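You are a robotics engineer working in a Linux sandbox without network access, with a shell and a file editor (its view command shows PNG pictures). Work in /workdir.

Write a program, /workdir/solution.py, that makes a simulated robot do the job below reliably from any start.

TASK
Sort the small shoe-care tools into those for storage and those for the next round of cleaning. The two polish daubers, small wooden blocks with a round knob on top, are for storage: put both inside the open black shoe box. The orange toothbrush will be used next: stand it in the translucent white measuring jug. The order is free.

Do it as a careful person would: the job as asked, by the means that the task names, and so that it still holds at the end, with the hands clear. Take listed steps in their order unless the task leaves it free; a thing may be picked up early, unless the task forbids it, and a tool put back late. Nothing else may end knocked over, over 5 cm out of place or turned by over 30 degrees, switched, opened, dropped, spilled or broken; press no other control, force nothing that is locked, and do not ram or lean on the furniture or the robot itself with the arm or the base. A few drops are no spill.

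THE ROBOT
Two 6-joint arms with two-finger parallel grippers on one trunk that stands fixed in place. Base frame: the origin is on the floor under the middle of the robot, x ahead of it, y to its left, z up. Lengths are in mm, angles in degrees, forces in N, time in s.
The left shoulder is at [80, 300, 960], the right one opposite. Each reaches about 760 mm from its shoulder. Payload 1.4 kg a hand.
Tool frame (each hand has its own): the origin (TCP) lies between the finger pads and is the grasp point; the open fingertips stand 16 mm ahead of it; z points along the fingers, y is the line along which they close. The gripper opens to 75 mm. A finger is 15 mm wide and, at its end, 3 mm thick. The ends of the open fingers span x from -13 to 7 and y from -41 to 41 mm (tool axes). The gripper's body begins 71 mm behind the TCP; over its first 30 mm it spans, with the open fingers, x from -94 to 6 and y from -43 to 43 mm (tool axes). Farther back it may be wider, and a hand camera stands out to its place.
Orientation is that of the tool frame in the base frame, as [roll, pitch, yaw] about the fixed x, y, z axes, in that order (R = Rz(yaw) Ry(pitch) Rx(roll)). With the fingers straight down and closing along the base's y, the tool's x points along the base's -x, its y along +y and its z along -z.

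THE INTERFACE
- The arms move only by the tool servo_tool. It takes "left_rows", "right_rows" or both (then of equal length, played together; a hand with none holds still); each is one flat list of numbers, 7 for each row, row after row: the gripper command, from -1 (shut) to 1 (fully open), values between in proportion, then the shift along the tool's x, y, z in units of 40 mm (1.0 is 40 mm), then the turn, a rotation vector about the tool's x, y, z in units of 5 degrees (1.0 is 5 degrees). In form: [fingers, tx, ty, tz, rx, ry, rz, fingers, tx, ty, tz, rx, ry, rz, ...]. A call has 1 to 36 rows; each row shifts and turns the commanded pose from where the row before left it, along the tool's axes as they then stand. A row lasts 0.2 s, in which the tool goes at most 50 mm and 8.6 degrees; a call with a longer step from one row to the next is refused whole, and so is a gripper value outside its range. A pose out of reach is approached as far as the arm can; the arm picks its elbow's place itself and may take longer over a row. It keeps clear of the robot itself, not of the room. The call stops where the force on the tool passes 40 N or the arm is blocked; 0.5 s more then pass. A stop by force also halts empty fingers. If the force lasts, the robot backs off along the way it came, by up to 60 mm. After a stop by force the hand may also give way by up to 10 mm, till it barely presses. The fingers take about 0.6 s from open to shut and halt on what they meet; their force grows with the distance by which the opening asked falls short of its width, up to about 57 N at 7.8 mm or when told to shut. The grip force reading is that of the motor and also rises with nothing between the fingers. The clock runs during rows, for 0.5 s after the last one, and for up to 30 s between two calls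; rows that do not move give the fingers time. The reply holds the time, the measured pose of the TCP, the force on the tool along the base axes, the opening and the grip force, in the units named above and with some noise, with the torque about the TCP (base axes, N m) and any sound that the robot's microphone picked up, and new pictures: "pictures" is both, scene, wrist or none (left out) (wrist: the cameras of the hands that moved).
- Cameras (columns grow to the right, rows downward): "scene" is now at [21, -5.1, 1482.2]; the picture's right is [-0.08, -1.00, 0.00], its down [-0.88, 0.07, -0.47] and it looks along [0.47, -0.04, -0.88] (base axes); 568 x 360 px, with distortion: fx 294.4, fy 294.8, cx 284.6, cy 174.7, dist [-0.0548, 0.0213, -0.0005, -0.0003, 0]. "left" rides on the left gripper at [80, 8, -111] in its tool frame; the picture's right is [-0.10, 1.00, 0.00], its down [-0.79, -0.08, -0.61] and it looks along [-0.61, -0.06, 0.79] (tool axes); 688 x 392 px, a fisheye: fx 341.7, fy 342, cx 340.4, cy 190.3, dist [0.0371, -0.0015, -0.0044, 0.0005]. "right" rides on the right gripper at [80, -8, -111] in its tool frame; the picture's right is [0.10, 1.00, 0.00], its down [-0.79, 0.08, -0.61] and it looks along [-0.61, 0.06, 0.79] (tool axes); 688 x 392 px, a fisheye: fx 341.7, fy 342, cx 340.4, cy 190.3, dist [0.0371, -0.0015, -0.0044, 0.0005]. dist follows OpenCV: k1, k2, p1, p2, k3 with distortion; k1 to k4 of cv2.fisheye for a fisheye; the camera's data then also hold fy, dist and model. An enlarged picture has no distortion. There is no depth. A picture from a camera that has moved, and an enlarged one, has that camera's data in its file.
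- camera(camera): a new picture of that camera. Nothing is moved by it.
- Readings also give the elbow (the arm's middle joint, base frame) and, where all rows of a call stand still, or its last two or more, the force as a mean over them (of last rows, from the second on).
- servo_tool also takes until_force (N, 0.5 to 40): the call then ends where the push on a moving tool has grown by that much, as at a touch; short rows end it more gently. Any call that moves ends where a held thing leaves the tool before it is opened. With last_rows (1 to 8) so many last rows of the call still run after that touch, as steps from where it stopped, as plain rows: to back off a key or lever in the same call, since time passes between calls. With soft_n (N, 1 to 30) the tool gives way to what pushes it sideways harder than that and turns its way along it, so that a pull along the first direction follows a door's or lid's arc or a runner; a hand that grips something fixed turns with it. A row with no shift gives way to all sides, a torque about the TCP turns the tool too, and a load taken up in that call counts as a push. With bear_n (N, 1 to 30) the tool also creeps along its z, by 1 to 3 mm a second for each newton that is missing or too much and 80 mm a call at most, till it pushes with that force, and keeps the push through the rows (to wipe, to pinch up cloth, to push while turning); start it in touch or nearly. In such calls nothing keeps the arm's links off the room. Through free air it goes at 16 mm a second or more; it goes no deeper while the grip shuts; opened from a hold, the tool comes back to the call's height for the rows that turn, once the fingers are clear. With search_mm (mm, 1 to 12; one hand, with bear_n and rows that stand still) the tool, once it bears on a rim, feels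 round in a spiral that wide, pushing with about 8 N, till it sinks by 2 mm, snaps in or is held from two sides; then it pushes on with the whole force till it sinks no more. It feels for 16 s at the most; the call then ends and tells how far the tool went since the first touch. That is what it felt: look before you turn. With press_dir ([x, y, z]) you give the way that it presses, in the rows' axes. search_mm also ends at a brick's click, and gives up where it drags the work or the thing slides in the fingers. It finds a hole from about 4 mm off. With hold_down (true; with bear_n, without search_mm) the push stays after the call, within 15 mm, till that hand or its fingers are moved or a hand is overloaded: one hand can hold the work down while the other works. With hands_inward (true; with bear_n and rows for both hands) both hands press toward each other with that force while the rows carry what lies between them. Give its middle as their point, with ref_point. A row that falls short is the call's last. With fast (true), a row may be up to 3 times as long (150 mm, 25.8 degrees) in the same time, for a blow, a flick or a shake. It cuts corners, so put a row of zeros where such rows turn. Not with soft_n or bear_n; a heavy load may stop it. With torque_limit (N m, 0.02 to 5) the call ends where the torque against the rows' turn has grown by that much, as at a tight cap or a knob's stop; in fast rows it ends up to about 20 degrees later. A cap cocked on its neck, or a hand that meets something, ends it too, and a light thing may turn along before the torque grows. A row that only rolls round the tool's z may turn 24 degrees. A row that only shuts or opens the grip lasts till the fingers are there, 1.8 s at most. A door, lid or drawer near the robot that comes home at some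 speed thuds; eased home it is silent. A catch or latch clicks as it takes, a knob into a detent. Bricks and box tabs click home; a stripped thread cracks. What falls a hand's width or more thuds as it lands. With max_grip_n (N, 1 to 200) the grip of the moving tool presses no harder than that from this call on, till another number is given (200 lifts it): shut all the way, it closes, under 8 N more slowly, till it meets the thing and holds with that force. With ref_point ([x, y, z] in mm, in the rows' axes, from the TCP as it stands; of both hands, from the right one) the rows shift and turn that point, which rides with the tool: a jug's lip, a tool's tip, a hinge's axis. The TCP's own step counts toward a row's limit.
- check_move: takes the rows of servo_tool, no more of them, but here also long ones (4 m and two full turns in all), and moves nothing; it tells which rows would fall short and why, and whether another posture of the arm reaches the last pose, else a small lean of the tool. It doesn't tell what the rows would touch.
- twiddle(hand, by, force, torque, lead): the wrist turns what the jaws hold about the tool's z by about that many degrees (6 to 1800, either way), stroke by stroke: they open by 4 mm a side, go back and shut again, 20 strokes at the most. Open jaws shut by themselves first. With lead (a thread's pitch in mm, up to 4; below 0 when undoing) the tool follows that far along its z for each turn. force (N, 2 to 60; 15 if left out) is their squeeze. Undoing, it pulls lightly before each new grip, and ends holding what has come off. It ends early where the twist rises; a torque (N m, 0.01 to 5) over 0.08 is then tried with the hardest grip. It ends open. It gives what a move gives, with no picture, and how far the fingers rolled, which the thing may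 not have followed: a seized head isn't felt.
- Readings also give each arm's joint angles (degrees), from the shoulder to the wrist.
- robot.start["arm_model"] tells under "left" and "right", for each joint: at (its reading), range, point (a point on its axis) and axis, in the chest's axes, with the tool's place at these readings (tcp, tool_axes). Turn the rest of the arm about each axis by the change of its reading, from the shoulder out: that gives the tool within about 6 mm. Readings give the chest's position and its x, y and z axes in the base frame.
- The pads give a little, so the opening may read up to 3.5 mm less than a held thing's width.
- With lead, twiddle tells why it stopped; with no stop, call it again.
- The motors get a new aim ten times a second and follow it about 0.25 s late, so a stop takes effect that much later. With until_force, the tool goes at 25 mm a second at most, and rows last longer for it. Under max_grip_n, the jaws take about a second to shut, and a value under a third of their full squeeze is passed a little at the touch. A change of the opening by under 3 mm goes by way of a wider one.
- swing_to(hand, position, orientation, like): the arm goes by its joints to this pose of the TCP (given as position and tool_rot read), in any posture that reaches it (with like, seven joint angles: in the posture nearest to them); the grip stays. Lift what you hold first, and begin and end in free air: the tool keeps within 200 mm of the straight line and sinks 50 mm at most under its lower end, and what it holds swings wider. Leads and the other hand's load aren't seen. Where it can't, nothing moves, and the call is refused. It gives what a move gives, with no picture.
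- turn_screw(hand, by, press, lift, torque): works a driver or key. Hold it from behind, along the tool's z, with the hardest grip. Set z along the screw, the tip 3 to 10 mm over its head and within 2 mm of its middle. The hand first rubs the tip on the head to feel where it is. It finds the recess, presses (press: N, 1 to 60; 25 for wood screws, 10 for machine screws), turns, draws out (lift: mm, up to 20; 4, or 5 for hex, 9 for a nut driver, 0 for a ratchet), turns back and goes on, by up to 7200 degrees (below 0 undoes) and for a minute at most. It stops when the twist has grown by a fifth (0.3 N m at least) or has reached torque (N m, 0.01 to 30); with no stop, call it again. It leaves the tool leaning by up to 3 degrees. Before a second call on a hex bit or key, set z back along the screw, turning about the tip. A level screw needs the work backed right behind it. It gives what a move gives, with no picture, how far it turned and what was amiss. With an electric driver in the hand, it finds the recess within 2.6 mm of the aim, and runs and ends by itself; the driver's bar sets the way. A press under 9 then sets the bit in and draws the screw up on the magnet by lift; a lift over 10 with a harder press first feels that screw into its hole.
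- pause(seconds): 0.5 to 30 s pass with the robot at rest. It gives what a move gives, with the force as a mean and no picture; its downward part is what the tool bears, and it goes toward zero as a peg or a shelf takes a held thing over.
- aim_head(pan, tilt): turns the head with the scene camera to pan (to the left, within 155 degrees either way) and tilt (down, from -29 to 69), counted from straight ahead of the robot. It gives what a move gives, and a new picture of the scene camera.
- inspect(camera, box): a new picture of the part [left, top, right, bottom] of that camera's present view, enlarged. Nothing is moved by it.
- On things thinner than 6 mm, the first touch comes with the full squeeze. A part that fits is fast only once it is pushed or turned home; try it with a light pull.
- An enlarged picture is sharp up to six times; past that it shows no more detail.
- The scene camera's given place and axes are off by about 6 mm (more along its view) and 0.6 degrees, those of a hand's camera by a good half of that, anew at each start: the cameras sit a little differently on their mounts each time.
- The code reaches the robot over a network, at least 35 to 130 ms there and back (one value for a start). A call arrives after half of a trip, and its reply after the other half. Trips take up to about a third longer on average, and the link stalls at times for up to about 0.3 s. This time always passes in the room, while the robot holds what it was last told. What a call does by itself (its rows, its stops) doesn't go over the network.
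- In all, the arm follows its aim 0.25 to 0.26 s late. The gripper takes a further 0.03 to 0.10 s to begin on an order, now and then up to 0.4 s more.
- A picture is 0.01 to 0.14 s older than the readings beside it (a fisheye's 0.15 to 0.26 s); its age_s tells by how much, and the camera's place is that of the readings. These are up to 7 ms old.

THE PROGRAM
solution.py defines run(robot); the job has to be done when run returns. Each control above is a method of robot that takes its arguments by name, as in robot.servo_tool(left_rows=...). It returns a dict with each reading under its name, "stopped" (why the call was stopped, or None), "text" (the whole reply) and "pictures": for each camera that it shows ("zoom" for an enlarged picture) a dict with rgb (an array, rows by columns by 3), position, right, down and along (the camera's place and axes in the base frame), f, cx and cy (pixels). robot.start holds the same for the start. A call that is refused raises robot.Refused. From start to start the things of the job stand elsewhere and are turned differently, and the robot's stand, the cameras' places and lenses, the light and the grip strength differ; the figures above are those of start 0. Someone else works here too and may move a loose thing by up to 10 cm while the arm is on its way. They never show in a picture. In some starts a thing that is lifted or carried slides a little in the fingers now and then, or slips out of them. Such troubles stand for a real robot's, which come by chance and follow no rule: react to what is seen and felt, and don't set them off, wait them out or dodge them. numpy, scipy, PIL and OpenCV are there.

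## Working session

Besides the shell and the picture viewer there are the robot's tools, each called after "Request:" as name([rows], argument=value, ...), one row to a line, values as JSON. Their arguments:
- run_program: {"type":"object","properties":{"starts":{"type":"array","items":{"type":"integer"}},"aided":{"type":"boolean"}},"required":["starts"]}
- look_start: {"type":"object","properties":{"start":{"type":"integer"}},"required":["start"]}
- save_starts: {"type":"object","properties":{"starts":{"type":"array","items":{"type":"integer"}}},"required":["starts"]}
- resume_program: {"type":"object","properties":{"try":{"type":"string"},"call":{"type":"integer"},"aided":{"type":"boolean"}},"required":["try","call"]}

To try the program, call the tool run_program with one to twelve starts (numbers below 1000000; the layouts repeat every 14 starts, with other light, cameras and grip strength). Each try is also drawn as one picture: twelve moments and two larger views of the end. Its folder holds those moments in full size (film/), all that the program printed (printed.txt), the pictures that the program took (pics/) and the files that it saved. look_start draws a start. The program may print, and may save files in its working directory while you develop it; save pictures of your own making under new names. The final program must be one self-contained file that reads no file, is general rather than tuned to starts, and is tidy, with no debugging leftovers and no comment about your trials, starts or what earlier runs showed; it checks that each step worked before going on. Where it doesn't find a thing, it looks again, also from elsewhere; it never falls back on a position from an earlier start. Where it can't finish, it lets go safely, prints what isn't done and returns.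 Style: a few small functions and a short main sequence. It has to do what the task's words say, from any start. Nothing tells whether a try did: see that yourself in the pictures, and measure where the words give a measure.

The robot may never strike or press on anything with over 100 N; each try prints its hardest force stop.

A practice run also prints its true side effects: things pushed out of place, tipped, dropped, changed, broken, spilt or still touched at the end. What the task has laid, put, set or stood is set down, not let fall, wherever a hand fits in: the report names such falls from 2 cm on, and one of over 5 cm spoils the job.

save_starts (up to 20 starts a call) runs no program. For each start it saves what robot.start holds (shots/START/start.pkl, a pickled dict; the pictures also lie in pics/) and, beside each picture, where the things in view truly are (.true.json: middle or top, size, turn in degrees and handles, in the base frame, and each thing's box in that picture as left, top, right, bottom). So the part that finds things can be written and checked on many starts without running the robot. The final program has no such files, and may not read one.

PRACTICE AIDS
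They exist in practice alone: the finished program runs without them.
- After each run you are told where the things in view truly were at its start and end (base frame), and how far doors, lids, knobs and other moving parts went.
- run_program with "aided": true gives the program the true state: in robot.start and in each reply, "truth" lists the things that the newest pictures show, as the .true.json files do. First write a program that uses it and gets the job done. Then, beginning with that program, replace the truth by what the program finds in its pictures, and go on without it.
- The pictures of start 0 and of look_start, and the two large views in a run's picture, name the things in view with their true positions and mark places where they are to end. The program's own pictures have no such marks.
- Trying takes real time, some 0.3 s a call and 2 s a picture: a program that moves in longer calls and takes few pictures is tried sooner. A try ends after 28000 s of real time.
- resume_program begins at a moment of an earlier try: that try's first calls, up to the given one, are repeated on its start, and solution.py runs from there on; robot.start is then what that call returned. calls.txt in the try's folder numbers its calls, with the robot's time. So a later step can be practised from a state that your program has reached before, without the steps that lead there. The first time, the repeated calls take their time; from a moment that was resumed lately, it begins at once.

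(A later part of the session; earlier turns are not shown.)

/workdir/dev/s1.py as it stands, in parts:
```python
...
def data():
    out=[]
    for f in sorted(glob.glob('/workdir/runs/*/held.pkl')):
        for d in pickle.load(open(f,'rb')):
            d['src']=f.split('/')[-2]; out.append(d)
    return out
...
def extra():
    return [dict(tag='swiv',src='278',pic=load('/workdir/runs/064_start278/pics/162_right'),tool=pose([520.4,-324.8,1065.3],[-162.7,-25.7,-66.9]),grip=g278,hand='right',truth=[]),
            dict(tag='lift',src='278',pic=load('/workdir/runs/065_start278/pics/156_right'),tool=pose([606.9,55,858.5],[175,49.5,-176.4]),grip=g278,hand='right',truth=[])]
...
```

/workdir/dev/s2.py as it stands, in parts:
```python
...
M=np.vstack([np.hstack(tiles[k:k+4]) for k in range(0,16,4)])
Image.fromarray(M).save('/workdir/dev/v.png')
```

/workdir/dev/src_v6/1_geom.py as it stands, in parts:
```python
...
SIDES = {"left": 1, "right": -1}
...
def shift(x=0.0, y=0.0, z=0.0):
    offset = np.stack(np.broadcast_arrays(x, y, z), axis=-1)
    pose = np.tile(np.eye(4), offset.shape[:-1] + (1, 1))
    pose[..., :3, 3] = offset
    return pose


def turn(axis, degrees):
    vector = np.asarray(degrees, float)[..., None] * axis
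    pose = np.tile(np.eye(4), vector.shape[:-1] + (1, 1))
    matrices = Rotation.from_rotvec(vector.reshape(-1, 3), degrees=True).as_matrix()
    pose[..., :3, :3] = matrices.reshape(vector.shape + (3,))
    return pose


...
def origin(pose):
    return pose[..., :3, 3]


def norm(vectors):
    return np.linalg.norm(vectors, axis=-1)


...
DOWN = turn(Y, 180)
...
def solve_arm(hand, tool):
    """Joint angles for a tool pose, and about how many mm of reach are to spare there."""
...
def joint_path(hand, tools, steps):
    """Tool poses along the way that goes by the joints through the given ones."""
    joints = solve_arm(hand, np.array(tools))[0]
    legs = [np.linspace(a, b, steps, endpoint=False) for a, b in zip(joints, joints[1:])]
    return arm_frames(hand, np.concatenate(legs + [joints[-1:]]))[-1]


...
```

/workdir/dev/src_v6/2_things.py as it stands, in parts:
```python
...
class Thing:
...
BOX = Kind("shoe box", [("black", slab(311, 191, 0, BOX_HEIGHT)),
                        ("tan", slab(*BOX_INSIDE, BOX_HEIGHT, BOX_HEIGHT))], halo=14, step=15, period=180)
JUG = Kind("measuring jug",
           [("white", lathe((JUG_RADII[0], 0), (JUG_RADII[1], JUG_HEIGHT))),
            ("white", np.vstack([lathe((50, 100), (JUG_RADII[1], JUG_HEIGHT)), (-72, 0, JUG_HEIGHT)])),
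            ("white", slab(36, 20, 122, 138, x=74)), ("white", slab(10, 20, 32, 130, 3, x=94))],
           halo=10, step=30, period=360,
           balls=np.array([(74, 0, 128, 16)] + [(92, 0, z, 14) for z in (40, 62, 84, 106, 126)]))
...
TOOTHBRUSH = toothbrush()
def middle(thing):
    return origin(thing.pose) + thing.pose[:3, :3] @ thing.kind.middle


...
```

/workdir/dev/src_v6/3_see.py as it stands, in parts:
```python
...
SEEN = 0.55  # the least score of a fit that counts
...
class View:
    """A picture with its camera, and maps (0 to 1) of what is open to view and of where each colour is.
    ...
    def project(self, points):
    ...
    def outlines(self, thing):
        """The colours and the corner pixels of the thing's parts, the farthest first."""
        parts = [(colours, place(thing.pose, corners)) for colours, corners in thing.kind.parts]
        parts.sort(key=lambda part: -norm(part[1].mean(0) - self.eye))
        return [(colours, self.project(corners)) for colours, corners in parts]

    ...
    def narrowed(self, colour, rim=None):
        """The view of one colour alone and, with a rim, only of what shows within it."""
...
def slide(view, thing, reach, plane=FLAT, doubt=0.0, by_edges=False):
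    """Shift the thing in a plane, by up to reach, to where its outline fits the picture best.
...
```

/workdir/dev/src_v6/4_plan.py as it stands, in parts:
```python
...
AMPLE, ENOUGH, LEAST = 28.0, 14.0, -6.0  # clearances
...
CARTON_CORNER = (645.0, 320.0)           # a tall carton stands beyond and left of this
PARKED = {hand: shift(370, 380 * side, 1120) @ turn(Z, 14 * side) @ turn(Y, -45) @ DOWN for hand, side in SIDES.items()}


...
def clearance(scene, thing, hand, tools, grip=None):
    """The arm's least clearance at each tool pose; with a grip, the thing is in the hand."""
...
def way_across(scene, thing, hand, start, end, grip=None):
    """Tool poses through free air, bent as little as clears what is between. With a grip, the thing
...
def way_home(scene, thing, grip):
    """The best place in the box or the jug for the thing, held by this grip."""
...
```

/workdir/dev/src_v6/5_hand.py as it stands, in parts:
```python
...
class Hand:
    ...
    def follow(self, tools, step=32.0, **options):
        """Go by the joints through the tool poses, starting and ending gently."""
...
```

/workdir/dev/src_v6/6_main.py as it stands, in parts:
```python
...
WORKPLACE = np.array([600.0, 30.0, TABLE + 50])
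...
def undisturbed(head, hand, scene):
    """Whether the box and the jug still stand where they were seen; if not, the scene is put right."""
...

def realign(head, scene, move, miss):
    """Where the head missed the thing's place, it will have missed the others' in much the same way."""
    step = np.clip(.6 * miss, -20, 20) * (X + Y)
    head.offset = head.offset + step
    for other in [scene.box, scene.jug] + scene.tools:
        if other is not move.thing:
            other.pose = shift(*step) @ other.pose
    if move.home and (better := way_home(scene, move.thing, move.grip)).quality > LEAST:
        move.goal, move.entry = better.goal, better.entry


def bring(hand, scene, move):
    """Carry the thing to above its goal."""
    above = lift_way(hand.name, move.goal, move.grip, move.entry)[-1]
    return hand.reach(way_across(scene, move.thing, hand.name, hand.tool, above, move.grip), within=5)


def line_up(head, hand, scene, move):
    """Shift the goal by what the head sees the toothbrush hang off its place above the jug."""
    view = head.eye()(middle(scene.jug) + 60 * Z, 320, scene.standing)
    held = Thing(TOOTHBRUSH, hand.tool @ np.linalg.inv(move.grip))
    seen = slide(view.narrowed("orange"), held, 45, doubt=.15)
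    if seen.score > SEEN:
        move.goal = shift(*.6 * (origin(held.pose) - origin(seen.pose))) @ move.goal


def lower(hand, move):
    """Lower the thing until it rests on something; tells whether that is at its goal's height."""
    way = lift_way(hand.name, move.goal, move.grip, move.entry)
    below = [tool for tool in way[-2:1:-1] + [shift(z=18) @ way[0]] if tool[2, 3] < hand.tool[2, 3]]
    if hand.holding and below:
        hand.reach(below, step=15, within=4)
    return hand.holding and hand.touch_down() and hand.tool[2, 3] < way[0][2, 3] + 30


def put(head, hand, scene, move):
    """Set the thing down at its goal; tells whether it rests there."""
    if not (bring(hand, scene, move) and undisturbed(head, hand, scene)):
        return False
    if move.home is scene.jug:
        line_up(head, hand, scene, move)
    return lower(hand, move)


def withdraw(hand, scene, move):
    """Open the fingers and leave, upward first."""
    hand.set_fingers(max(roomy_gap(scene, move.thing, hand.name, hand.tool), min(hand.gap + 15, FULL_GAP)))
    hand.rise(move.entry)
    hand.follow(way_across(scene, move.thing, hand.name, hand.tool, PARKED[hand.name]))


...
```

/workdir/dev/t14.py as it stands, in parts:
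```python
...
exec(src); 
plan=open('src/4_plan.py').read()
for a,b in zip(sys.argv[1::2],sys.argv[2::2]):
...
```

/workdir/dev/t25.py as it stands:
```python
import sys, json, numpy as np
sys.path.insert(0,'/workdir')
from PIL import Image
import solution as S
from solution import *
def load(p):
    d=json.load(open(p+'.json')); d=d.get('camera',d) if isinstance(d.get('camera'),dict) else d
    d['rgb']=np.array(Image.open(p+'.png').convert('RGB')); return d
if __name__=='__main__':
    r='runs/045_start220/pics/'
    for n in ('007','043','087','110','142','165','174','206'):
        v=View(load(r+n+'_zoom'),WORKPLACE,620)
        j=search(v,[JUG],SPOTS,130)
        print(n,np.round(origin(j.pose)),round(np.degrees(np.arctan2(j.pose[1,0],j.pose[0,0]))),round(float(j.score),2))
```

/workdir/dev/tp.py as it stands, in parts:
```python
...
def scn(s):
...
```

```bash
cd /workdir; cat > dev/s7.py <<'E'
from s1 import *
exec(open('/workdir/dev/t30.py').read().split("if __name__=='__main__':\n    R=")[0])
D=data()+extra()
np.set_printoptions(linewidth=220,suppress=True,precision=2)
eye=np.array([21,-5,1482.])
for x,y,yaw,lean,bank in ((520,150,70,55,0),(520,150,70,55,20),(520,150,70,55,-20),(500,150,60,55,20),(500,150,60,55,-20),(520,150,60,50,0),(520,180,65,55,0),(520,180,65,55,15),(520,180,65,55,-15)):
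    side=-1
    T=shift(x,y*side,1060)@turn(Z,-yaw*side)@turn(Y,-lean)@DOWN@turn(Z,bank*side)
    ray=origin(T)-eye
    j,sp=solve_arm('right',T)
    rows=[]
    for i in (3,17,33,47,55,69,80):
        d=D[i]; lay=int(d['src'].split('start')[-1])%14
        sc=scn(lay); th=[t for t in sc.loose if t.kind is TOOTHBRUSH][0]; sc.loose=[th]
        w=np.array([d['tool']]+way_across(sc,th,'right',d['tool'],T,d['grip']))
        w2=np.array([T]+way_across(sc,th,'right',T,d['tool'],d['grip']))
        p=joint_path('right',list(w),3)
        rows.append((round(origin(p)[:,2].min()),round(solve_arm('right',p)[1].min()),round(solve_arm('right',w2)[1].min()),round(clearance(sc,th,'right',p).min()),round(origin(p)[:,0].min())))
    print((x,y,yaw,lean,bank),'facing',round(abs(ray@T[:3,1])/norm(ray),2),np.round(j),round(float(sp)),rows)
E
python3 dev/s7.py
```

```text
(520, 150, 70, 55, 0) facing 0.77 [  6.  27.  63.  57.  47. -49.] 47 [(1060, 12, 12, 143, 520), (1060, 19, 19, 144, 520), (1060, 24, 24, 145, 476), (1060, 47, 47, 144, 520), (1060, 47, 47, 144, 520), (1060, 22, 22, 144, 519), (1060, 12, 12, 144, 520)]
(520, 150, 70, 55, 20) facing 0.56 [  7.  23.  70.  54.  47. -68.] 61 [(1060, 13, 13, 143, 520), (1051, 13, 13, 139, 520), (1060, 32, 32, 147, 476), (1060, 51, 51, 147, 520), (1060, 61, 61, 149, 520), (1060, 14, 14, 147, 519), (1060, 13, 13, 147, 520)]
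(520, 150, 70, 55, -20) facing 0.89 [  5.  31.  58.  60.  48. -31.] 37 [(1060, 13, 13, 143, 520), (1060, 18, 18, 149, 520), (1060, 12, 12, 150, 476), (1060, 37, 37, 147, 520), (1060, 37, 37, 148, 520), (1060, 22, 22, 147, 519), (1052, 13, 13, 133, 520)]
(500, 150, 60, 55, 20) facing 0.55 [  9.  12.  86.  40.  39. -55.] 99 [(1060, 15, 15, 143, 500), (1053, 17, 17, 141, 500), (1060, 48, 48, 148, 476), (1060, 51, 51, 147, 500), (1060, 65, 65, 147, 500), (1050, 16, 16, 134, 500), (1060, 13, 13, 141, 500)]
(500, 150, 60, 55, -20) facing 0.85 [  6.  18.  78.  44.  41. -18.] 79 [(1060, 12, 12, 143, 500), (1060, 18, 18, 150, 500), (1060, 23, 23, 147, 476), (1060, 51, 51, 151, 500), (1060, 60, 60, 158, 500), (1060, 13, 13, 147, 500), (1054, 13, 13, 134, 500)]
(520, 150, 60, 50, 0) facing 0.75 [  9.  24.  67.  53.  37. -39.] 55 [(1060, 12, 12, 143, 520), (1060, 13, 13, 150, 520), (1060, 13, 13, 159, 476), (1060, 51, 51, 157, 520), (1060, 53, 53, 158, 520), (1060, 18, 18, 147, 519), (1060, 13, 13, 141, 520)]
(520, 180, 65, 55, 0) facing 0.78 [  3.  24.  68.  54.  46. -48.] 58 [(1060, 14, 14, 143, 520), (1060, 17, 17, 145, 520), (1060, 17, 17, 144, 476), (1060, 51, 51, 145, 520), (1060, 36, 36, 144, 520), (1060, 22, 22, 145, 519), (1060, 13, 13, 145, 520)]
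(520, 180, 65, 55, 15) facing 0.63 [  3.  21.  73.  52.  46. -62.] 67 [(1060, 12, 12, 143, 520), (1053, 12, 12, 137, 520), (1060, 36, 36, 145, 476), (1060, 51, 51, 146, 520), (1060, 67, 67, 145, 520), (1060, 22, 22, 146, 519), (1060, 13, 13, 146, 520)]
(520, 180, 65, 55, -15) facing 0.87 [  2.  26.  65.  56.  47. -34.] 50 [(1060, 13, 13, 143, 520), (1060, 17, 17, 149, 520), (1060, 14, 14, 145, 476), (1060, 50, 50, 147, 520), (1060, 48, 48, 146, 520), (1060, 22, 22, 147, 519), (1053, 13, 13, 135, 520)]
```

```bash
cd /workdir; python3 - <<'E'
p='src/4_plan.py'; s=open(p).read()
old='''PARKED = {hand: shift(370, 380 * side, 1120) @ turn(Z, 14 * side) @ turn(Y, -45) @ DOWN for hand, side in SIDES.items()}
'''
new=old+'''SIDE_ON = {hand: shift(500, 150 * side, 1060) @ turn(Z, -60 * side) @ turn(Y, -55) @ DOWN @ turn(Z, -20 * side)
           for hand, side in SIDES.items()}  # shows the head what is between the fingers
'''
assert old in s; open(p,'w').write(s.replace(old,new))

p='src/6_main.py'; s=open(p).read()
old=s[s.index('def realign('):s.index('def bring(')]
new='''def aim_home(scene, move):
    """Choose the move's place in the box or the jug anew; False, with the old one kept, if there is none."""
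    better = way_home(scene, move.thing, move.grip)
    if better.quality > LEAST:
        move.goal, move.entry = better.goal, better.entry
    return better.quality > LEAST


def realign(head, scene, move, miss):
    """Where the head missed the thing's place, it will have missed the others' in much the same way."""
    step = np.clip(.6 * miss, -20, 20) * (X + Y)
    head.offset = head.offset + step
    for other in [scene.box, scene.jug] + scene.tools:
        if other is not move.thing:
            other.pose = shift(*step) @ other.pose
    if move.home:
        aim_home(scene, move)


'''
s=s.replace(old,new)
old=s[s.index('def line_up('):s.index('def lower(')]
new='''def line_up(head, hand, scene, move):
    """Shift the goal by what the head sees the toothbrush hang off its place above the jug; False if it is not seen."""
    view = head.eye()(middle(scene.jug) + 60 * Z, 320, scene.standing)
    held = Thing(TOOTHBRUSH, hand.tool @ np.linalg.inv(move.grip))
    seen = slide(view.narrowed("orange"), held, 45, doubt=.15)
    if seen.score > SEEN:
        move.goal = shift(*.6 * (origin(held.pose) - origin(seen.pose))) @ move.goal
    return seen.score > SEEN


def check_grip(head, hand, scene, move):
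    """Show the toothbrush to the head and correct the grip by how it has turned between the pads;
    tells whether it is seen and can go into the jug like that."""
    hand.follow(way_across(scene, move.thing, hand.name, hand.tool, SIDE_ON[hand.name], move.grip))
    view = head.eye()(WORKPLACE, 620, scene.standing).narrowed("orange")
    grips = move.grip @ shift(z=9) @ turn(Y, np.arange(-120, 121, 4)) @ shift(z=-9)
    scores = [slide(view, Thing(TOOTHBRUSH, pose), 30, doubt=.15).score for pose in hand.tool @ np.linalg.inv(grips)]
    if not hand.holding or max(scores) < SEEN:
        return False
    move.grip = grips[np.argmax(scores)]
    return aim_home(scene, move)


'''
s=s.replace(old,new)
old=s[s.index('def put('):s.index('def withdraw(')]
new='''def put(head, hand, scene, move, checked=False):
    """Set the thing down at its goal; tells whether it rests there."""
    if not (bring(hand, scene, move) and undisturbed(head, hand, scene)):
        return False
    if move.home is scene.jug and not line_up(head, hand, scene, move) and not checked:
        return check_grip(head, hand, scene, move) and put(head, hand, scene, move, checked=True)
    return lower(hand, move)


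'''
s=s.replace(old,new)
open(p,'w').write(s)
E
awk 'length>120 {print FILENAME": "FNR}' src/*; cat dev/trace.py
cat > dev/force4.py <<'E'
import pickle
_line_up, _check = line_up, check_grip
FORCE = True
def line_up(head, hand, scene, move, n=[0]):
    goal = move.goal
    view = head.eye()(middle(scene.jug) + 60 * Z, 320, scene.standing)
    held = Thing(TOOTHBRUSH, hand.tool @ np.linalg.inv(move.grip))
    seen = slide(view.narrowed("orange"), held, 45, doubt=.15)
    ok = _line_up(head, hand, scene, move)
    n[0] += 1
    print(f"line_up {seen.score:.2f} off {np.round(origin(seen.pose) - origin(held.pose))[:2]};", end=" ")
    if FORCE and n[0] == 1:
        move.goal = goal
        return False
    return ok
def check_grip(head, hand, scene, move):
    before = move.grip
    hand.follow(way_across(scene, move.thing, hand.name, hand.tool, SIDE_ON[hand.name], move.grip))
    view = head.eye()(WORKPLACE, 620, scene.standing)
    t = [t for t in hand.robot.camera(camera="scene").get("truth", []) if "tooth" in t["name"]]
    pickle.dump(dict(pic=view.camera, tool=hand.tool, grip=before, truth=t, box=scene.box.pose, jug=scene.jug.pose), open("side.pkl", "wb"))
    view = view.narrowed("orange")
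    A = np.arange(-120, 121, 4)
    grips = move.grip @ shift(z=9) @ turn(Y, A) @ shift(z=-9)
    scores = [slide(view, Thing(TOOTHBRUSH, pose), 30, doubt=.15).score for pose in hand.tool @ np.linalg.inv(grips)]
    print(f"side {max(scores):.2f} at {A[np.argmax(scores)]};", end=" ")
    if not hand.holding or max(scores) < SEEN:
        return False
    move.grip = grips[np.argmax(scores)]
    ok = aim_home(scene, move)
    print("aim", ok, end="; ")
    return ok
E
dev/mk.sh dev/force4.py
```

```text
# ---- dev tracing
import time as _time
_T = open("trace.txt", "w")
def _log(*a):
    print(*a, file=_T, flush=True)
def _say(*a):
    print(*a); _log(*a)
def _r(v): return np.round(np.asarray(v, float)).astype(int).tolist()
def _yaw(p): return int(np.degrees(np.arctan2(p[1, 0], p[0, 0])))
def _name(t): return t.kind.name[:3] + ("L" if t.kind in DAUBERS[1:] else "")
def _th(t): return f"{_name(t)}{_r(middle(t)[:2])}/{_yaw(t.pose)}:{t.score:.2f}"
_play = Hand.play
def _p(self, tools, **o):
    ok = _play(self, tools, **o)
    r = self.reading
    _log("  ", self.name[0], len(tools) - 1, "bear" if "bear_n" in o else "", "" if ok else "STOP " + str(r.get("stopped"))[15:90], "t", r["time_s"], "at", _r(origin(self.tool)), "gap", self.gap, "F", _r(r[self.name + "_ft_force"]),
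         *(("want", _r(origin(tools[-1])), "sp", _r(solve_arm(self.name, tools[-1])[1])) if tools[-1][2, 3] else ()), r["text"].split("time_s")[0][:200].replace("\n", " ") if ok else "")
    if not ok: print("   stop:", self.name[0], "bear" if "bear_n" in o else "", str(r.get("stopped")).split("): ")[-1][:30], _r(origin(self.tool)), "gap", self.gap)
    return ok
Hand.play = _p
def _wrap(name, show):
    f = globals()[name]
    def g(*a, **k):
        out = f(*a, **k)
        show(out, a)
        return out
    globals()[name] = g
def _s(s, a):
    _log("survey", *(_th(t) for t in s.standing), "inbox", *(_th(t) for t in s.in_box), "injug", len(s.in_jug), "edge", s.edge, "offset", _r(a[0].offset))
    if len(s.tools) != 3 or any(t.kind in DAUBERS[1:] for t in s.tools): print("S", *(_th(t) for t in s.loose), "B", *(_th(t) for t in s.in_box), "J", len(s.in_jug))
_wrap("survey", _s)
def _m(m, a):
    if m:
        _log(" M", m.hand[0], _name(m.thing), "->", m.home.kind.name[-3:] if m.home else _r(origin(m.goal)[:2]), f"Q{m.quality:.0f}", "tilt", _r(tilt_of((m.thing.pose @ m.grip)[None]))[0], "aslant", round((m.thing.pose @ m.grip)[2, 1], 2))
        print(f"{m.hand[0]}{_name(m.thing)[0]}{'' if m.home else '*'}{m.quality:.0f}", end=" ")
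_wrap("plan_move", _m)
_sight0 = sight
_wrap("sight", lambda o, a: (_log if o[1] > .6 and norm(o[0]) < 35 else _say)("  sight", _r(o[0]), f"{o[1]:.2f}"))
_wrap("plan_lookout", lambda o, a: _log("  lookout", _r(a[1]), o and (o[0], _r(origin(o[1])))))
def _t(o, a):
    (_log if o else _say)("  take", o, "gap", a[1].gap)
    if o and a[3].thing.kind is not DAUBERS[0]: a[1].robot.camera(camera=a[1].name)
_wrap("take", _t)
_wrap("bring", lambda o, a: (_log if o else _say)("  bring", o, "gap", a[0].gap))
_wrap("line_up", lambda o, a: _log("  line_up", _r(origin(a[3].goal))))
_wrap("plan_retreat", lambda o, a: _say("  retreat", _r(origin(o.goal)), f"Q{o.quality:.0f}"))
_slide0, _und0 = slide, undisturbed
def undisturbed(head, hand, scene):
    global slide
    def spy(view, thing, reach, **k):
        seen = _slide0(view, thing, reach, **k)
        d = middle(seen) - middle(thing)
        fakes = []
        for a in (0, 90, 180, 270):
            v = 70 * np.array([np.cos(np.radians(a)), np.sin(np.radians(a)), 0])
            f = _slide0(view, Thing(thing.kind, shift(*v) @ thing.pose), reach, **k)
            fakes.append(f"{norm(middle(f) - middle(thing)):.0f}:{f.score:.2f}")
        m = view.mask([thing])
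        (_log if norm(d) < 14 or seen.score < .35 else _say)("  UND", thing.kind.name[-3:], _r(d[:2]), f"{seen.score:.2f}", f"open {(m * view.open).sum() / m.sum():.2f}", "fakes", *fakes)
        return seen
    slide = spy
    try:
        return _und0(head, hand, scene)
    finally:
        slide = _slide0
def _l(o, a):
    dz = _r(a[0].tool[2, 3] - (a[1].goal @ a[1].grip)[2, 3])
    (_log if o and abs(dz) < 20 else _say)("  lower", bool(o), "dz", dz, "gap", a[0].gap)
_wrap("lower", _l)

def _g(o, a):
    hand, thing = a
    if thing.kind is DAUBERS[0]:
        k = origin(hand.tool @ shift(-6, 0, -3)); th = Thing(thing.kind, shift(*(k - origin(thing.pose @ shift(z=69)))) @ thing.pose)
        off, s = _sight0(hand_eye(hand)(k, 90, [th]), th, shift(z=69))
        _log("  knob", _r(inside(Thing(None, hand.tool), k + off)), f"{s:.2f}", "gap", hand.gap, "tilt", _r(tilt_of(hand.tool[None]))[0], hand.name)
_wrap("lift", lambda o, a: _log("  lift", o, "aside", _r(origin(a[2].thing.aside))))
1285 solution.py
```

Request:
run_program(starts=[278,289,290,291,292,293,294,295,296,297,298,299])

```text
start 278: the program ran to its end; ended at 268 s after 152 calls; force stops 0; side effects: none; picture: runs/067_start278/film.png
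truly, at the start (base frame, mm): black polish dauber middle [617.0, 48.0, 790.0], turned -61.0 degrees; shoe box middle [593.0, 306.0, 808.0], turned 91.0 degrees; brown polish dauber middle [685.0, 73.0, 790.0], turned -152.0 degrees; toothbrush middle [711.0, -47.0, 758.0], turned -173.0 degrees; measuring jug middle [521.0, -281.0, 822.0], turned 166.0 degrees; wooden shoe brush middle [765.0, -285.0, 767.0], turned -32.0 degrees; front box flap middle [730.0, 535.0, 954.0], turned to 0.1 degrees (shut -245.0, open 0.0); scrubber handle middle [761.0, -121.0, 803.0], turned to 14.9 degrees (shut 0.0, open 80.0); box lid middle [560.0, 670.0, 768.0], turned -90.0 degrees
truly, at the end (base frame, mm): black polish dauber middle [597.0, 209.0, 794.0], turned -122.0 degrees; shoe box middle [593.0, 306.0, 808.0], turned 91.0 degrees; brown polish dauber middle [589.0, 349.0, 794.0], turned -68.0 degrees; toothbrush middle [540.0, -266.0, 841.0], turned 75.0 degrees; measuring jug middle [521.0, -281.0, 822.0], turned 166.0 degrees; front box flap middle [730.0, 535.0, 954.0], turned to 0.1 degrees (shut -245.0, open 0.0)
truly, parts that move: front box flap turns from -245 (shut) to 0 (open) degrees: 0.1 at the start, 0.1 to 0.1 on the way, 0.1 at the end; scrubber handle turns from 0 (shut) to 80 (open) degrees: 14.9 at the start, 14.9 to 14.9 on the way, 14.9 at the end; right box flap turns from -255 (shut) to 0 (open) degrees: 0.1 at the start, 0.1 to 0.1 on the way, 0.1 at the end
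line_up 0.00 off [0. 0.]; side 0.47 at -4; The toothbrush wasn't set down where it was meant to be.
line_up 0.91 off [11.  0.]; Done: both daubers are in the box and the toothbrush stands in the jug.

start 289: the program ran to its end; ended at 195 s after 111 calls; force stops 0; side effects: none; picture: runs/067_start289/film.png
truly, at the start (base frame, mm): black polish dauber middle [571.0, -10.0, 790.0], turned -91.0 degrees; shoe box middle [530.0, 310.0, 808.0], turned -76.0 degrees; brown polish dauber middle [646.0, 7.0, 790.0], turned 162.0 degrees; toothbrush middle [518.0, 19.0, 758.0], turned -91.0 degrees; measuring jug middle [524.0, -312.0, 822.0], turned -83.0 degrees; wooden shoe brush middle [715.0, -285.0, 767.0], turned -32.0 degrees; scrubber handle middle [711.0, -121.0, 803.0], turned to 14.9 degrees (shut 0.0, open 80.0); front box flap middle [680.0, 535.0, 954.0], turned to 0.1 degrees (shut -245.0, open 0.0); box lid middle [510.0, 670.0, 768.0], turned -90.0 degrees; white scrubber middle [778.0, -155.0, 778.0], turned -27.0 degrees; scrubber pad middle [771.0, -151.0, 759.0]; charging lead plug middle [795.0, 331.0, 753.0], turned 165.0 degrees
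truly, at the end (base frame, mm): black polish dauber middle [523.0, 360.0, 794.0], turned 45.0 degrees; shoe box middle [530.0, 310.0, 808.0], turned -76.0 degrees; brown polish dauber middle [548.0, 266.0, 794.0], turned 99.0 degrees; toothbrush middle [527.0, -299.0, 835.0], turned -11.0 degrees; measuring jug middle [524.0, -312.0, 822.0], turned -83.0 degrees; front box flap middle [680.0, 535.0, 954.0], turned to 0.1 degrees (shut -245.0, open 0.0)
truly, parts that move: scrubber handle turns from 0 (shut) to 80 (open) degrees: 14.9 at the start, 14.9 to 14.9 on the way, 14.9 at the end; front box flap turns from -245 (shut) to 0 (open) degrees: 0.1 at the start, 0.1 to 0.1 on the way, 0.1 at the end; right box flap turns from -255 (shut) to 0 (open) degrees: 0.1 at the start, 0.1 to 0.1 on the way, 0.1 at the end
line_up 0.89 off [ 9. -1.]; side 0.62 at 4; aim True; line_up 0.90 off [7. 0.]; Done: both daubers are in the box and the toothbrush stands in the jug.

start 290: the program ran to its end; ended at 427 s after 240 calls; force stops 0; side effects: none; picture: runs/067_start290/film.png
truly, at the start (base frame, mm): black polish dauber middle [579.0, 125.0, 790.0], turned -84.0 degrees; shoe box middle [560.0, 340.0, 808.0], turned -90.0 degrees; brown polish dauber middle [701.0, 137.0, 790.0], turned -11.0 degrees; toothbrush middle [561.0, 41.0, 758.0], turned -1.0 degrees; measuring jug middle [640.0, -79.0, 822.0], turned 3.0 degrees; wooden shoe brush middle [765.0, -235.0, 767.0], turned -32.0 degrees; scrubber handle middle [761.0, -71.0, 803.0], turned to 14.9 degrees (shut 0.0, open 80.0); front box flap middle [730.0, 585.0, 954.0], turned to 0.1 degrees (shut -245.0, open 0.0)
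truly, at the end (base frame, mm): black polish dauber middle [585.0, 386.0, 794.0], turned -61.0 degrees; shoe box middle [560.0, 340.0, 808.0], turned -90.0 degrees; brown polish dauber middle [560.0, 277.0, 794.0], turned -122.0 degrees; toothbrush middle [641.0, -84.0, 840.0], turned -15.0 degrees; measuring jug middle [640.0, -79.0, 822.0], turned 3.0 degrees; front box flap middle [730.0, 585.0, 954.0], turned to 0.1 degrees (shut -245.0, open 0.0)
truly, parts that move: scrubber handle turns from 0 (shut) to 80 (open) degrees: 14.9 at the start, 14.9 to 14.9 on the way, 14.9 at the end; front box flap turns from -245 (shut) to 0 (open) degrees: 0.1 at the start, 0.1 to 0.1 on the way, 0.1 at the end; right box flap turns from -255 (shut) to 0 (open) degrees: 0.1 at the start, 0.1 to 0.1 on the way, 0.1 at the end
The toothbrush wasn't picked up.
line_up 0.90 off [-5.  0.]; side 0.18 at 4; The toothbrush wasn't set down where it was meant to be.
line_up 0.90 off [-6.  7.]; Done: both daubers are in the box and the toothbrush stands in the jug.

start 291: the program ran to its end; ended at 424 s after 236 calls; force stops 0; side effects: none; picture: runs/067_start291/film.png
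truly, at the start (base frame, mm): black polish dauber middle [566.0, 12.0, 790.0], turned -155.0 degrees; shoe box middle [557.0, 267.0, 808.0], turned 67.0 degrees; brown polish dauber middle [649.0, -25.0, 790.0], turned -19.0 degrees; toothbrush middle [628.0, -101.0, 758.0], turned -166.0 degrees; measuring jug middle [558.0, -351.0, 822.0], turned -123.0 degrees; box lid middle [560.0, 620.0, 768.0], turned -90.0 degrees; front box flap middle [730.0, 485.0, 954.0], turned to 0.1 degrees (shut -245.0, open 0.0); wooden shoe brush middle [765.0, -335.0, 767.0], turned -32.0 degrees; scrubber handle middle [761.0, -171.0, 803.0], turned to 14.9 degrees (shut 0.0, open 80.0); white scrubber middle [828.0, -205.0, 778.0], turned -27.0 degrees
truly, at the end (base frame, mm): black polish dauber middle [576.0, 304.0, 794.0], turned -97.0 degrees; shoe box middle [557.0, 267.0, 808.0], turned 67.0 degrees; brown polish dauber middle [525.0, 182.0, 794.0], turned -85.0 degrees; toothbrush middle [571.0, -359.0, 842.0], turned -76.0 degrees; measuring jug middle [558.0, -351.0, 822.0], turned -123.0 degrees; front box flap middle [730.0, 485.0, 954.0], turned to 0.1 degrees (shut -245.0, open 0.0)
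truly, parts that move: front box flap turns from -245 (shut) to 0 (open) degrees: 0.1 at the start, 0.1 to 0.1 on the way, 0.1 at the end; scrubber handle turns from 0 (shut) to 80 (open) degrees: 14.9 at the start, 14.9 to 14.9 on the way, 14.9 at the end; right box flap turns from -255 (shut) to 0 (open) degrees: 0.1 at the start, 0.1 to 0.1 on the way, 0.1 at the end
The dauber wasn't picked up.
The toothbrush wasn't picked up.
The toothbrush wasn't picked up.
line_up 0.83 off [-7.  5.]; side 0.28 at -4; The toothbrush wasn't set down where it was meant to be.
The toothbrush wasn't picked up.
line_up 0.87 off [-1. -2.]; Done: both daubers are in the box and the toothbrush stands in the jug.

start 292: the program ran to its end; ended at 386 s after 207 calls; force stops 0; side effects: none; picture: runs/067_start292/film.png
truly, at the start (base frame, mm): black polish dauber middle [617.0, 48.0, 790.0], turned -61.0 degrees; shoe box middle [593.0, 306.0, 808.0], turned 91.0 degrees; brown polish dauber middle [685.0, 73.0, 790.0], turned -152.0 degrees; toothbrush middle [711.0, -47.0, 758.0], turned -173.0 degrees; measuring jug middle [521.0, -281.0, 822.0], turned 166.0 degrees; wooden shoe brush middle [765.0, -285.0, 767.0], turned -32.0 degrees; scrubber handle middle [761.0, -121.0, 803.0], turned to 14.9 degrees (shut 0.0, open 80.0); front box flap middle [730.0, 535.0, 954.0], turned to 0.1 degrees (shut -245.0, open 0.0); box lid middle [560.0, 670.0, 768.0], turned -90.0 degrees
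truly, at the end (base frame, mm): black polish dauber middle [585.0, 343.0, 794.0], turned 33.0 degrees; shoe box middle [593.0, 306.0, 808.0], turned 91.0 degrees; brown polish dauber middle [578.0, 245.0, 794.0], turned -179.0 degrees; toothbrush middle [547.0, -298.0, 840.0], turned -66.0 degrees; measuring jug middle [521.0, -282.0, 822.0], turned 166.0 degrees; front box flap middle [730.0, 535.0, 954.0], turned to 0.1 degrees (shut -245.0, open 0.0)
truly, parts that move: scrubber handle turns from 0 (shut) to 80 (open) degrees: 14.9 at the start, 14.9 to 14.9 on the way, 14.9 at the end; front box flap turns from -245 (shut) to 0 (open) degrees: 0.1 at the start, 0.1 to 0.1 on the way, 0.1 at the end; right box flap turns from -255 (shut) to 0 (open) degrees: 0.1 at the start, 0.1 to 0.1 on the way, 0.1 at the end
line_up 0.00 off [0. 0.]; side 0.34 at -4; The toothbrush wasn't set down where it was meant to be.
line_up 0.80 off [ 3. 12.]; Done: both daubers are in the box and the toothbrush stands in the jug.

start 293: the program ran to its end; ended at 312 s after 168 calls; force stops 0; side effects: none; picture: runs/067_start293/film.png
truly, at the start (base frame, mm): black polish dauber middle [510.0, -3.0, 790.0], turned 157.0 degrees; shoe box middle [503.0, 263.0, 808.0], turned 1.0 degrees; brown polish dauber middle [648.0, 49.0, 790.0], turned -53.0 degrees; toothbrush middle [510.0, -155.0, 758.0], turned -180.0 degrees; measuring jug middle [470.0, -372.0, 822.0], turned 96.0 degrees; front box flap middle [680.0, 485.0, 954.0], turned to 0.1 degrees (shut -245.0, open 0.0); box lid middle [510.0, 620.0, 768.0], turned -90.0 degrees; charging lead plug middle [795.0, 281.0, 753.0], turned 165.0 degrees; wooden shoe brush middle [715.0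, -335.0, 767.0], turned -32.0 degrees; scrubber handle middle [711.0, -171.0, 803.0], turned to 14.9 degrees (shut 0.0, open 80.0)
truly, at the end (base frame, mm): black polish dauber middle [512.0, 243.0, 794.0], turned -62.0 degrees; shoe box middle [503.0, 263.0, 808.0], turned 1.0 degrees; brown polish dauber middle [560.0, 265.0, 794.0], turned -31.0 degrees; toothbrush middle [473.0, -397.0, 833.0], turned -83.0 degrees; measuring jug middle [470.0, -372.0, 822.0], turned 96.0 degrees; front box flap middle [680.0, 485.0, 954.0], turned to 0.1 degrees (shut -245.0, open 0.0); box lid middle [510.0, 620.0, 768.0], turned -90.0 degrees
truly, parts that move: front box flap turns from -245 (shut) to 0 (open) degrees: 0.1 at the start, 0.1 to 0.1 on the way, 0.1 at the end; scrubber handle turns from 0 (shut) to 80 (open) degrees: 14.9 at the start, 14.9 to 14.9 on the way, 14.9 at the end; right box flap turns from -255 (shut) to 0 (open) degrees: 0.1 at the start, 0.1 to 0.1 on the way, 0.1 at the end
line_up 0.58 off [ 1. -1.]; side 0.45 at 0; The toothbrush wasn't set down where it was meant to be.
Stopped: stopped in row 10 (right hand): the held thing left the tool; the commanded pose is now the measured one
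The toothbrush wasn't picked up.
line_up 0.97 off [-3. -1.]; Done: both daubers are in the box and the toothbrush stands in the jug.

start 294: the program ran to its end; ended at 351 s after 193 calls; force stops 0; side effects: none; picture: runs/067_start294/film.png
truly, at the start (base frame, mm): black polish dauber middle [464.0, -1.0, 790.0], turned -83.0 degrees; shoe box middle [584.0, 243.0, 808.0], turned -79.0 degrees; brown polish dauber middle [686.0, 21.0, 790.0], turned 33.0 degrees; toothbrush middle [518.0, -98.0, 758.0], turned 29.0 degrees; measuring jug middle [553.0, -283.0, 822.0], turned 172.0 degrees; box lid middle [560.0, 620.0, 768.0], turned -90.0 degrees; wooden shoe brush middle [765.0, -335.0, 767.0], turned -32.0 degrees; front box flap middle [730.0, 485.0, 954.0], turned to 0.1 degrees (shut -245.0, open 0.0); scrubber handle middle [761.0, -171.0, 803.0], turned to 14.9 degrees (shut 0.0, open 80.0); white scrubber middle [828.0, -205.0, 778.0], turned -27.0 degrees
truly, at the end (base frame, mm): black polish dauber middle [572.0, 240.0, 794.0], turned -18.0 degrees; shoe box middle [584.0, 243.0, 808.0], turned -79.0 degrees; brown polish dauber middle [597.0, 321.0, 794.0], turned 103.0 degrees; toothbrush middle [574.0, -288.0, 834.0], turned 13.0 degrees; measuring jug middle [553.0, -283.0, 822.0], turned 173.0 degrees; front box flap middle [730.0, 485.0, 954.0], turned to 0.1 degrees (shut -245.0, open 0.0)
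truly, parts that move: front box flap turns from -245 (shut) to 0 (open) degrees: 0.1 at the start, 0.1 to 0.1 on the way, 0.1 at the end; scrubber handle turns from 0 (shut) to 80 (open) degrees: 14.9 at the start, 14.9 to 14.9 on the way, 14.9 at the end; right box flap turns from -255 (shut) to 0 (open) degrees: 0.1 at the start, 0.1 to 0.1 on the way, 0.1 at the end
The toothbrush wasn't picked up.
line_up 0.79 off [-5.  6.]; side 0.68 at 4; aim True; line_up 0.90 off [-11.   5.]; Done: both daubers are in the box and the toothbrush stands in the jug.

start 295: the program ran to its end; ended at 265 s after 152 calls; force stops 0; side effects: none; picture: runs/067_start295/film.png
truly, at the start (base frame, mm): black polish dauber middle [475.0, 112.0, 790.0], turned -171.0 degrees; shoe box middle [528.0, 371.0, 808.0], turned 80.0 degrees; brown polish dauber middle [626.0, 121.0, 790.0], turned -107.0 degrees; toothbrush middle [528.0, -21.0, 758.0], turned -174.0 degrees; measuring jug middle [540.0, -249.0, 822.0], turned 179.0 degrees; wooden shoe brush middle [765.0, -235.0, 767.0], turned -32.0 degrees; scrubber handle middle [761.0, -71.0, 803.0], turned to 14.9 degrees (shut 0.0, open 80.0); front box flap middle [730.0, 585.0, 954.0], turned to 0.1 degrees (shut -245.0, open 0.0)
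truly, at the end (base frame, mm): black polish dauber middle [486.0, 352.0, 794.0], turned -41.0 degrees; shoe box middle [528.0, 371.0, 808.0], turned 80.0 degrees; brown polish dauber middle [534.0, 423.0, 794.0], turned -52.0 degrees; toothbrush middle [556.0, -218.0, 846.0], turned 77.0 degrees; measuring jug middle [540.0, -250.0, 822.0], turned 177.0 degrees
truly, parts that move: scrubber handle turns from 0 (shut) to 80 (open) degrees: 14.9 at the start, 14.9 to 14.9 on the way, 14.9 at the end; front box flap turns from -245 (shut) to 0 (open) degrees: 0.1 at the start, 0.1 to 0.1 on the way, 0.1 at the end; right box flap turns from -255 (shut) to 0 (open) degrees: 0.1 at the start, 0.1 to 0.1 on the way, 0.1 at the end
line_up 0.74 off [-10.   2.]; side 0.29 at -8; The toothbrush wasn't set down where it was meant to be.
line_up 0.71 off [17. 12.]; Done: both daubers are in the box and the toothbrush stands in the jug.

start 296: the program ran to its end; ended at 313 s after 191 calls; force stops 0; side effects: none; picture: runs/067_start296/film.png
truly, at the start (base frame, mm): black polish dauber middle [501.0, 69.0, 790.0], turned 166.0 degrees; shoe box middle [593.0, 280.0, 808.0], turned 80.0 degrees; brown polish dauber middle [705.0, -9.0, 790.0], turned -170.0 degrees; toothbrush middle [586.0, -97.0, 758.0], turned 162.0 degrees; measuring jug middle [523.0, -284.0, 822.0], turned 141.0 degrees; wooden shoe brush middle [765.0, -285.0, 767.0], turned -32.0 degrees; scrubber handle middle [761.0, -121.0, 803.0], turned to 14.9 degrees (shut 0.0, open 80.0); front box flap middle [730.0, 535.0, 954.0], turned to 0.1 degrees (shut -245.0, open 0.0); box lid middle [560.0, 670.0, 768.0], turned -90.0 degrees
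truly, at the end (base frame, mm): black polish dauber middle [602.0, 251.0, 794.0], turned 109.0 degrees; shoe box middle [593.0, 280.0, 808.0], turned 80.0 degrees; brown polish dauber middle [599.0, 181.0, 794.0], turned -175.0 degrees; toothbrush middle [538.0, -311.0, 840.0], turned -84.0 degrees; measuring jug middle [523.0, -284.0, 822.0], turned 141.0 degrees; front box flap middle [730.0, 535.0, 954.0], turned to 0.1 degrees (shut -245.0, open 0.0)
truly, parts that move: scrubber handle turns from 0 (shut) to 80 (open) degrees: 14.9 at the start, 14.9 to 14.9 on the way, 14.9 at the end; front box flap turns from -245 (shut) to 0 (open) degrees: 0.1 at the start, 0.1 to 0.1 on the way, 0.1 at the end; right box flap turns from -255 (shut) to 0 (open) degrees: 0.1 at the start, 0.1 to 0.1 on the way, 0.1 at the end
line_up 0.74 off [ 7. -1.]; side 0.09 at 0; The toothbrush wasn't set down where it was meant to be.
line_up 0.90 off [ 17. -17.]; Done: both daubers are in the box and the toothbrush stands in the jug.

start 297: the program ran to its end; ended at 461 s after 247 calls; force stops 0; side effects: none; picture: runs/067_start297/film.png
truly, at the start (base frame, mm): black polish dauber middle [560.0, 116.0, 790.0], turned -59.0 degrees; shoe box middle [565.0, 282.0, 808.0], turned -1.0 degrees; brown polish dauber middle [664.0, 122.0, 790.0], turned -35.0 degrees; toothbrush middle [615.0, -18.0, 758.0], turned 1.0 degrees; measuring jug middle [482.0, -236.0, 822.0], turned 126.0 degrees; wooden shoe brush middle [715.0, -235.0, 767.0], turned -32.0 degrees; scrubber handle middle [711.0, -71.0, 803.0], turned to 14.9 degrees (shut 0.0, open 80.0); front box flap middle [680.0, 585.0, 954.0], turned to 0.1 degrees (shut -245.0, open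 0.0); white scrubber middle [778.0, -105.0, 778.0], turned -27.0 degrees; scrubber pad middle [771.0, -101.0, 759.0]; box lid middle [510.0, 720.0, 768.0], turned -90.0 degrees
truly, at the end (base frame, mm): black polish dauber middle [541.0, 277.0, 794.0], turned -18.0 degrees; shoe box middle [565.0, 282.0, 808.0], turned -1.0 degrees; brown polish dauber middle [627.0, 273.0, 794.0], turned -75.0 degrees; toothbrush middle [500.0, -253.0, 833.0], turned -60.0 degrees; measuring jug middle [483.0, -235.0, 822.0], turned 126.0 degrees; front box flap middle [680.0, 585.0, 954.0], turned to 0.1 degrees (shut -245.0, open 0.0)
truly, parts that move: scrubber handle turns from 0 (shut) to 80 (open) degrees: 14.9 at the start, 14.9 to 14.9 on the way, 14.9 at the end; front box flap turns from -245 (shut) to 0 (open) degrees: 0.1 at the start, 0.1 to 0.1 on the way, 0.1 at the end; right box flap turns from -255 (shut) to 0 (open) degrees: 0.1 at the start, 0.1 to 0.1 on the way, 0.1 at the end
line_up 0.77 off [-8. 15.]; side 0.51 at 4; The toothbrush wasn't set down where it was meant to be.
The toothbrush wasn't picked up.
line_up 0.92 off [4. 6.]; Done: both daubers are in the box and the toothbrush stands in the jug.

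start 298: the program ran to its end; ended at 307 s after 160 calls; force stops 0; side effects: none; picture: runs/067_start298/film.png
truly, at the start (base frame, mm): black polish dauber middle [471.0, 78.0, 790.0], turned 126.0 degrees; shoe box middle [473.0, 325.0, 808.0], turned -94.0 degrees; brown polish dauber middle [637.0, 167.0, 790.0], turned -88.0 degrees; toothbrush middle [470.0, -29.0, 758.0], turned 153.0 degrees; measuring jug middle [470.0, -252.0, 822.0], turned 13.0 degrees; front box flap middle [680.0, 535.0, 954.0], turned to 0.1 degrees (shut -245.0, open 0.0); box lid middle [510.0, 670.0, 768.0], turned -90.0 degrees; wooden shoe brush middle [715.0, -285.0, 767.0], turned -32.0 degrees
truly, at the end (base frame, mm): black polish dauber middle [477.0, 345.0, 794.0], turned 175.0 degrees; shoe box middle [473.0, 325.0, 808.0], turned -94.0 degrees; brown polish dauber middle [484.0, 279.0, 794.0], turned 161.0 degrees; toothbrush middle [458.0, -261.0, 835.0], turned -105.0 degrees; measuring jug middle [470.0, -252.0, 822.0], turned 13.0 degrees; front box flap middle [680.0, 535.0, 954.0], turned to 0.1 degrees (shut -245.0, open 0.0)
truly, parts that move: front box flap turns from -245 (shut) to 0 (open) degrees: 0.1 at the start, 0.1 to 0.1 on the way, 0.1 at the end; right box flap turns from -255 (shut) to 0 (open) degrees: 0.1 at the start, 0.1 to 0.1 on the way, 0.1 at the end; scrubber handle turns from 0 (shut) to 80 (open) degrees: 14.9 at the start, 14.9 to 14.9 on the way, 14.9 at the end
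The toothbrush wasn't picked up.
line_up 0.62 off [ 32. -15.]; side 0.42 at 8; The toothbrush wasn't set down where it was meant to be.
line_up 0.74 off [ 28. -14.]; Done: both daubers are in the box and the toothbrush stands in the jug.

start 299: the program ran to its end; ended at 337 s after 193 calls; force stops 0; side effects: none; picture: runs/067_start299/film.png
truly, at the start (base frame, mm): black polish dauber middle [534.0, 20.0, 790.0], turned -6.0 degrees; shoe box middle [592.0, 226.0, 808.0], turned -6.0 degrees; brown polish dauber middle [695.0, 71.0, 790.0], turned 52.0 degrees; toothbrush middle [516.0, -33.0, 758.0], turned 6.0 degrees; measuring jug middle [566.0, -191.0, 822.0], turned 65.0 degrees; wooden shoe brush middle [765.0, -285.0, 767.0], turned -32.0 degrees; front box flap middle [730.0, 535.0, 954.0], turned to 0.1 degrees (shut -245.0, open 0.0); scrubber handle middle [761.0, -121.0, 803.0], turned to 14.9 degrees (shut 0.0, open 80.0); box lid middle [560.0, 670.0, 768.0], turned -90.0 degrees
truly, at the end (base frame, mm): black polish dauber middle [609.0, 223.0, 794.0], turned 0.0 degrees; shoe box middle [592.0, 226.0, 808.0], turned -6.0 degrees; brown polish dauber middle [685.0, 212.0, 794.0], turned 31.0 degrees; toothbrush middle [571.0, -200.0, 838.0], turned 9.0 degrees; measuring jug middle [566.0, -191.0, 822.0], turned 65.0 degrees; front box flap middle [730.0, 535.0, 954.0], turned to 0.1 degrees (shut -245.0, open 0.0)
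truly, parts that move: front box flap turns from -245 (shut) to 0 (open) degrees: 0.1 at the start, 0.1 to 0.1 on the way, 0.1 at the end; scrubber handle turns from 0 (shut) to 80 (open) degrees: 14.9 at the start, 14.9 to 14.9 on the way, 14.9 at the end; right box flap turns from -255 (shut) to 0 (open) degrees: 0.1 at the start, 0.1 to 0.1 on the way, 0.1 at the end
line_up 0.81 off [17.  0.]; side 0.60 at 4; aim True; line_up 0.88 off [14. -2.]; Done: both daubers are in the box and the toothbrush stands in the jug.
```

```bash
cd /workdir; cat > dev/s8.py <<'E'
from s1 import *
tiles=[]
for f in sorted(glob.glob('/workdir/runs/067_*/side.pkl')):
    d=pickle.load(open(f,'rb'))
    v=View(d['pic'],WORKPLACE,620,[Thing(BOX,d['box']),Thing(JUG,d['jug'])])
    im=np.ascontiguousarray(d['pic']['rgb']).copy()
    th=Thing(TOOTHBRUSH,d['tool']@np.linalg.inv(d['grip']))
    c=v.project(origin(d['tool'])[None])[0].astype(int)
    x0,y0=c[0]-110,max(c[1]-75,0)
    om=(np.dstack([v.colours['orange']]*3)*255).astype(np.uint8).copy()
    for _,px in v.outlines(th): cv2.polylines(om,[cv2.convexHull(px.astype(np.int32))],True,(0,200,0),1)
    t=np.hstack([im[y0:y0+170,x0:x0+170],om[y0:y0+170,x0:x0+170]]); t=cv2.resize(t,None,fx=1.4,fy=1.4)
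    cv2.putText(t,f.split('start')[-1][:3],(250,20),0,.7,(255,0,0),2); tiles.append(t)
Image.fromarray(np.vstack([np.hstack(tiles[k:k+3]) for k in range(0,12,3)])).save('/workdir/dev/v.png')
E
python3 dev/s8.py
```

```text
(no output)
```

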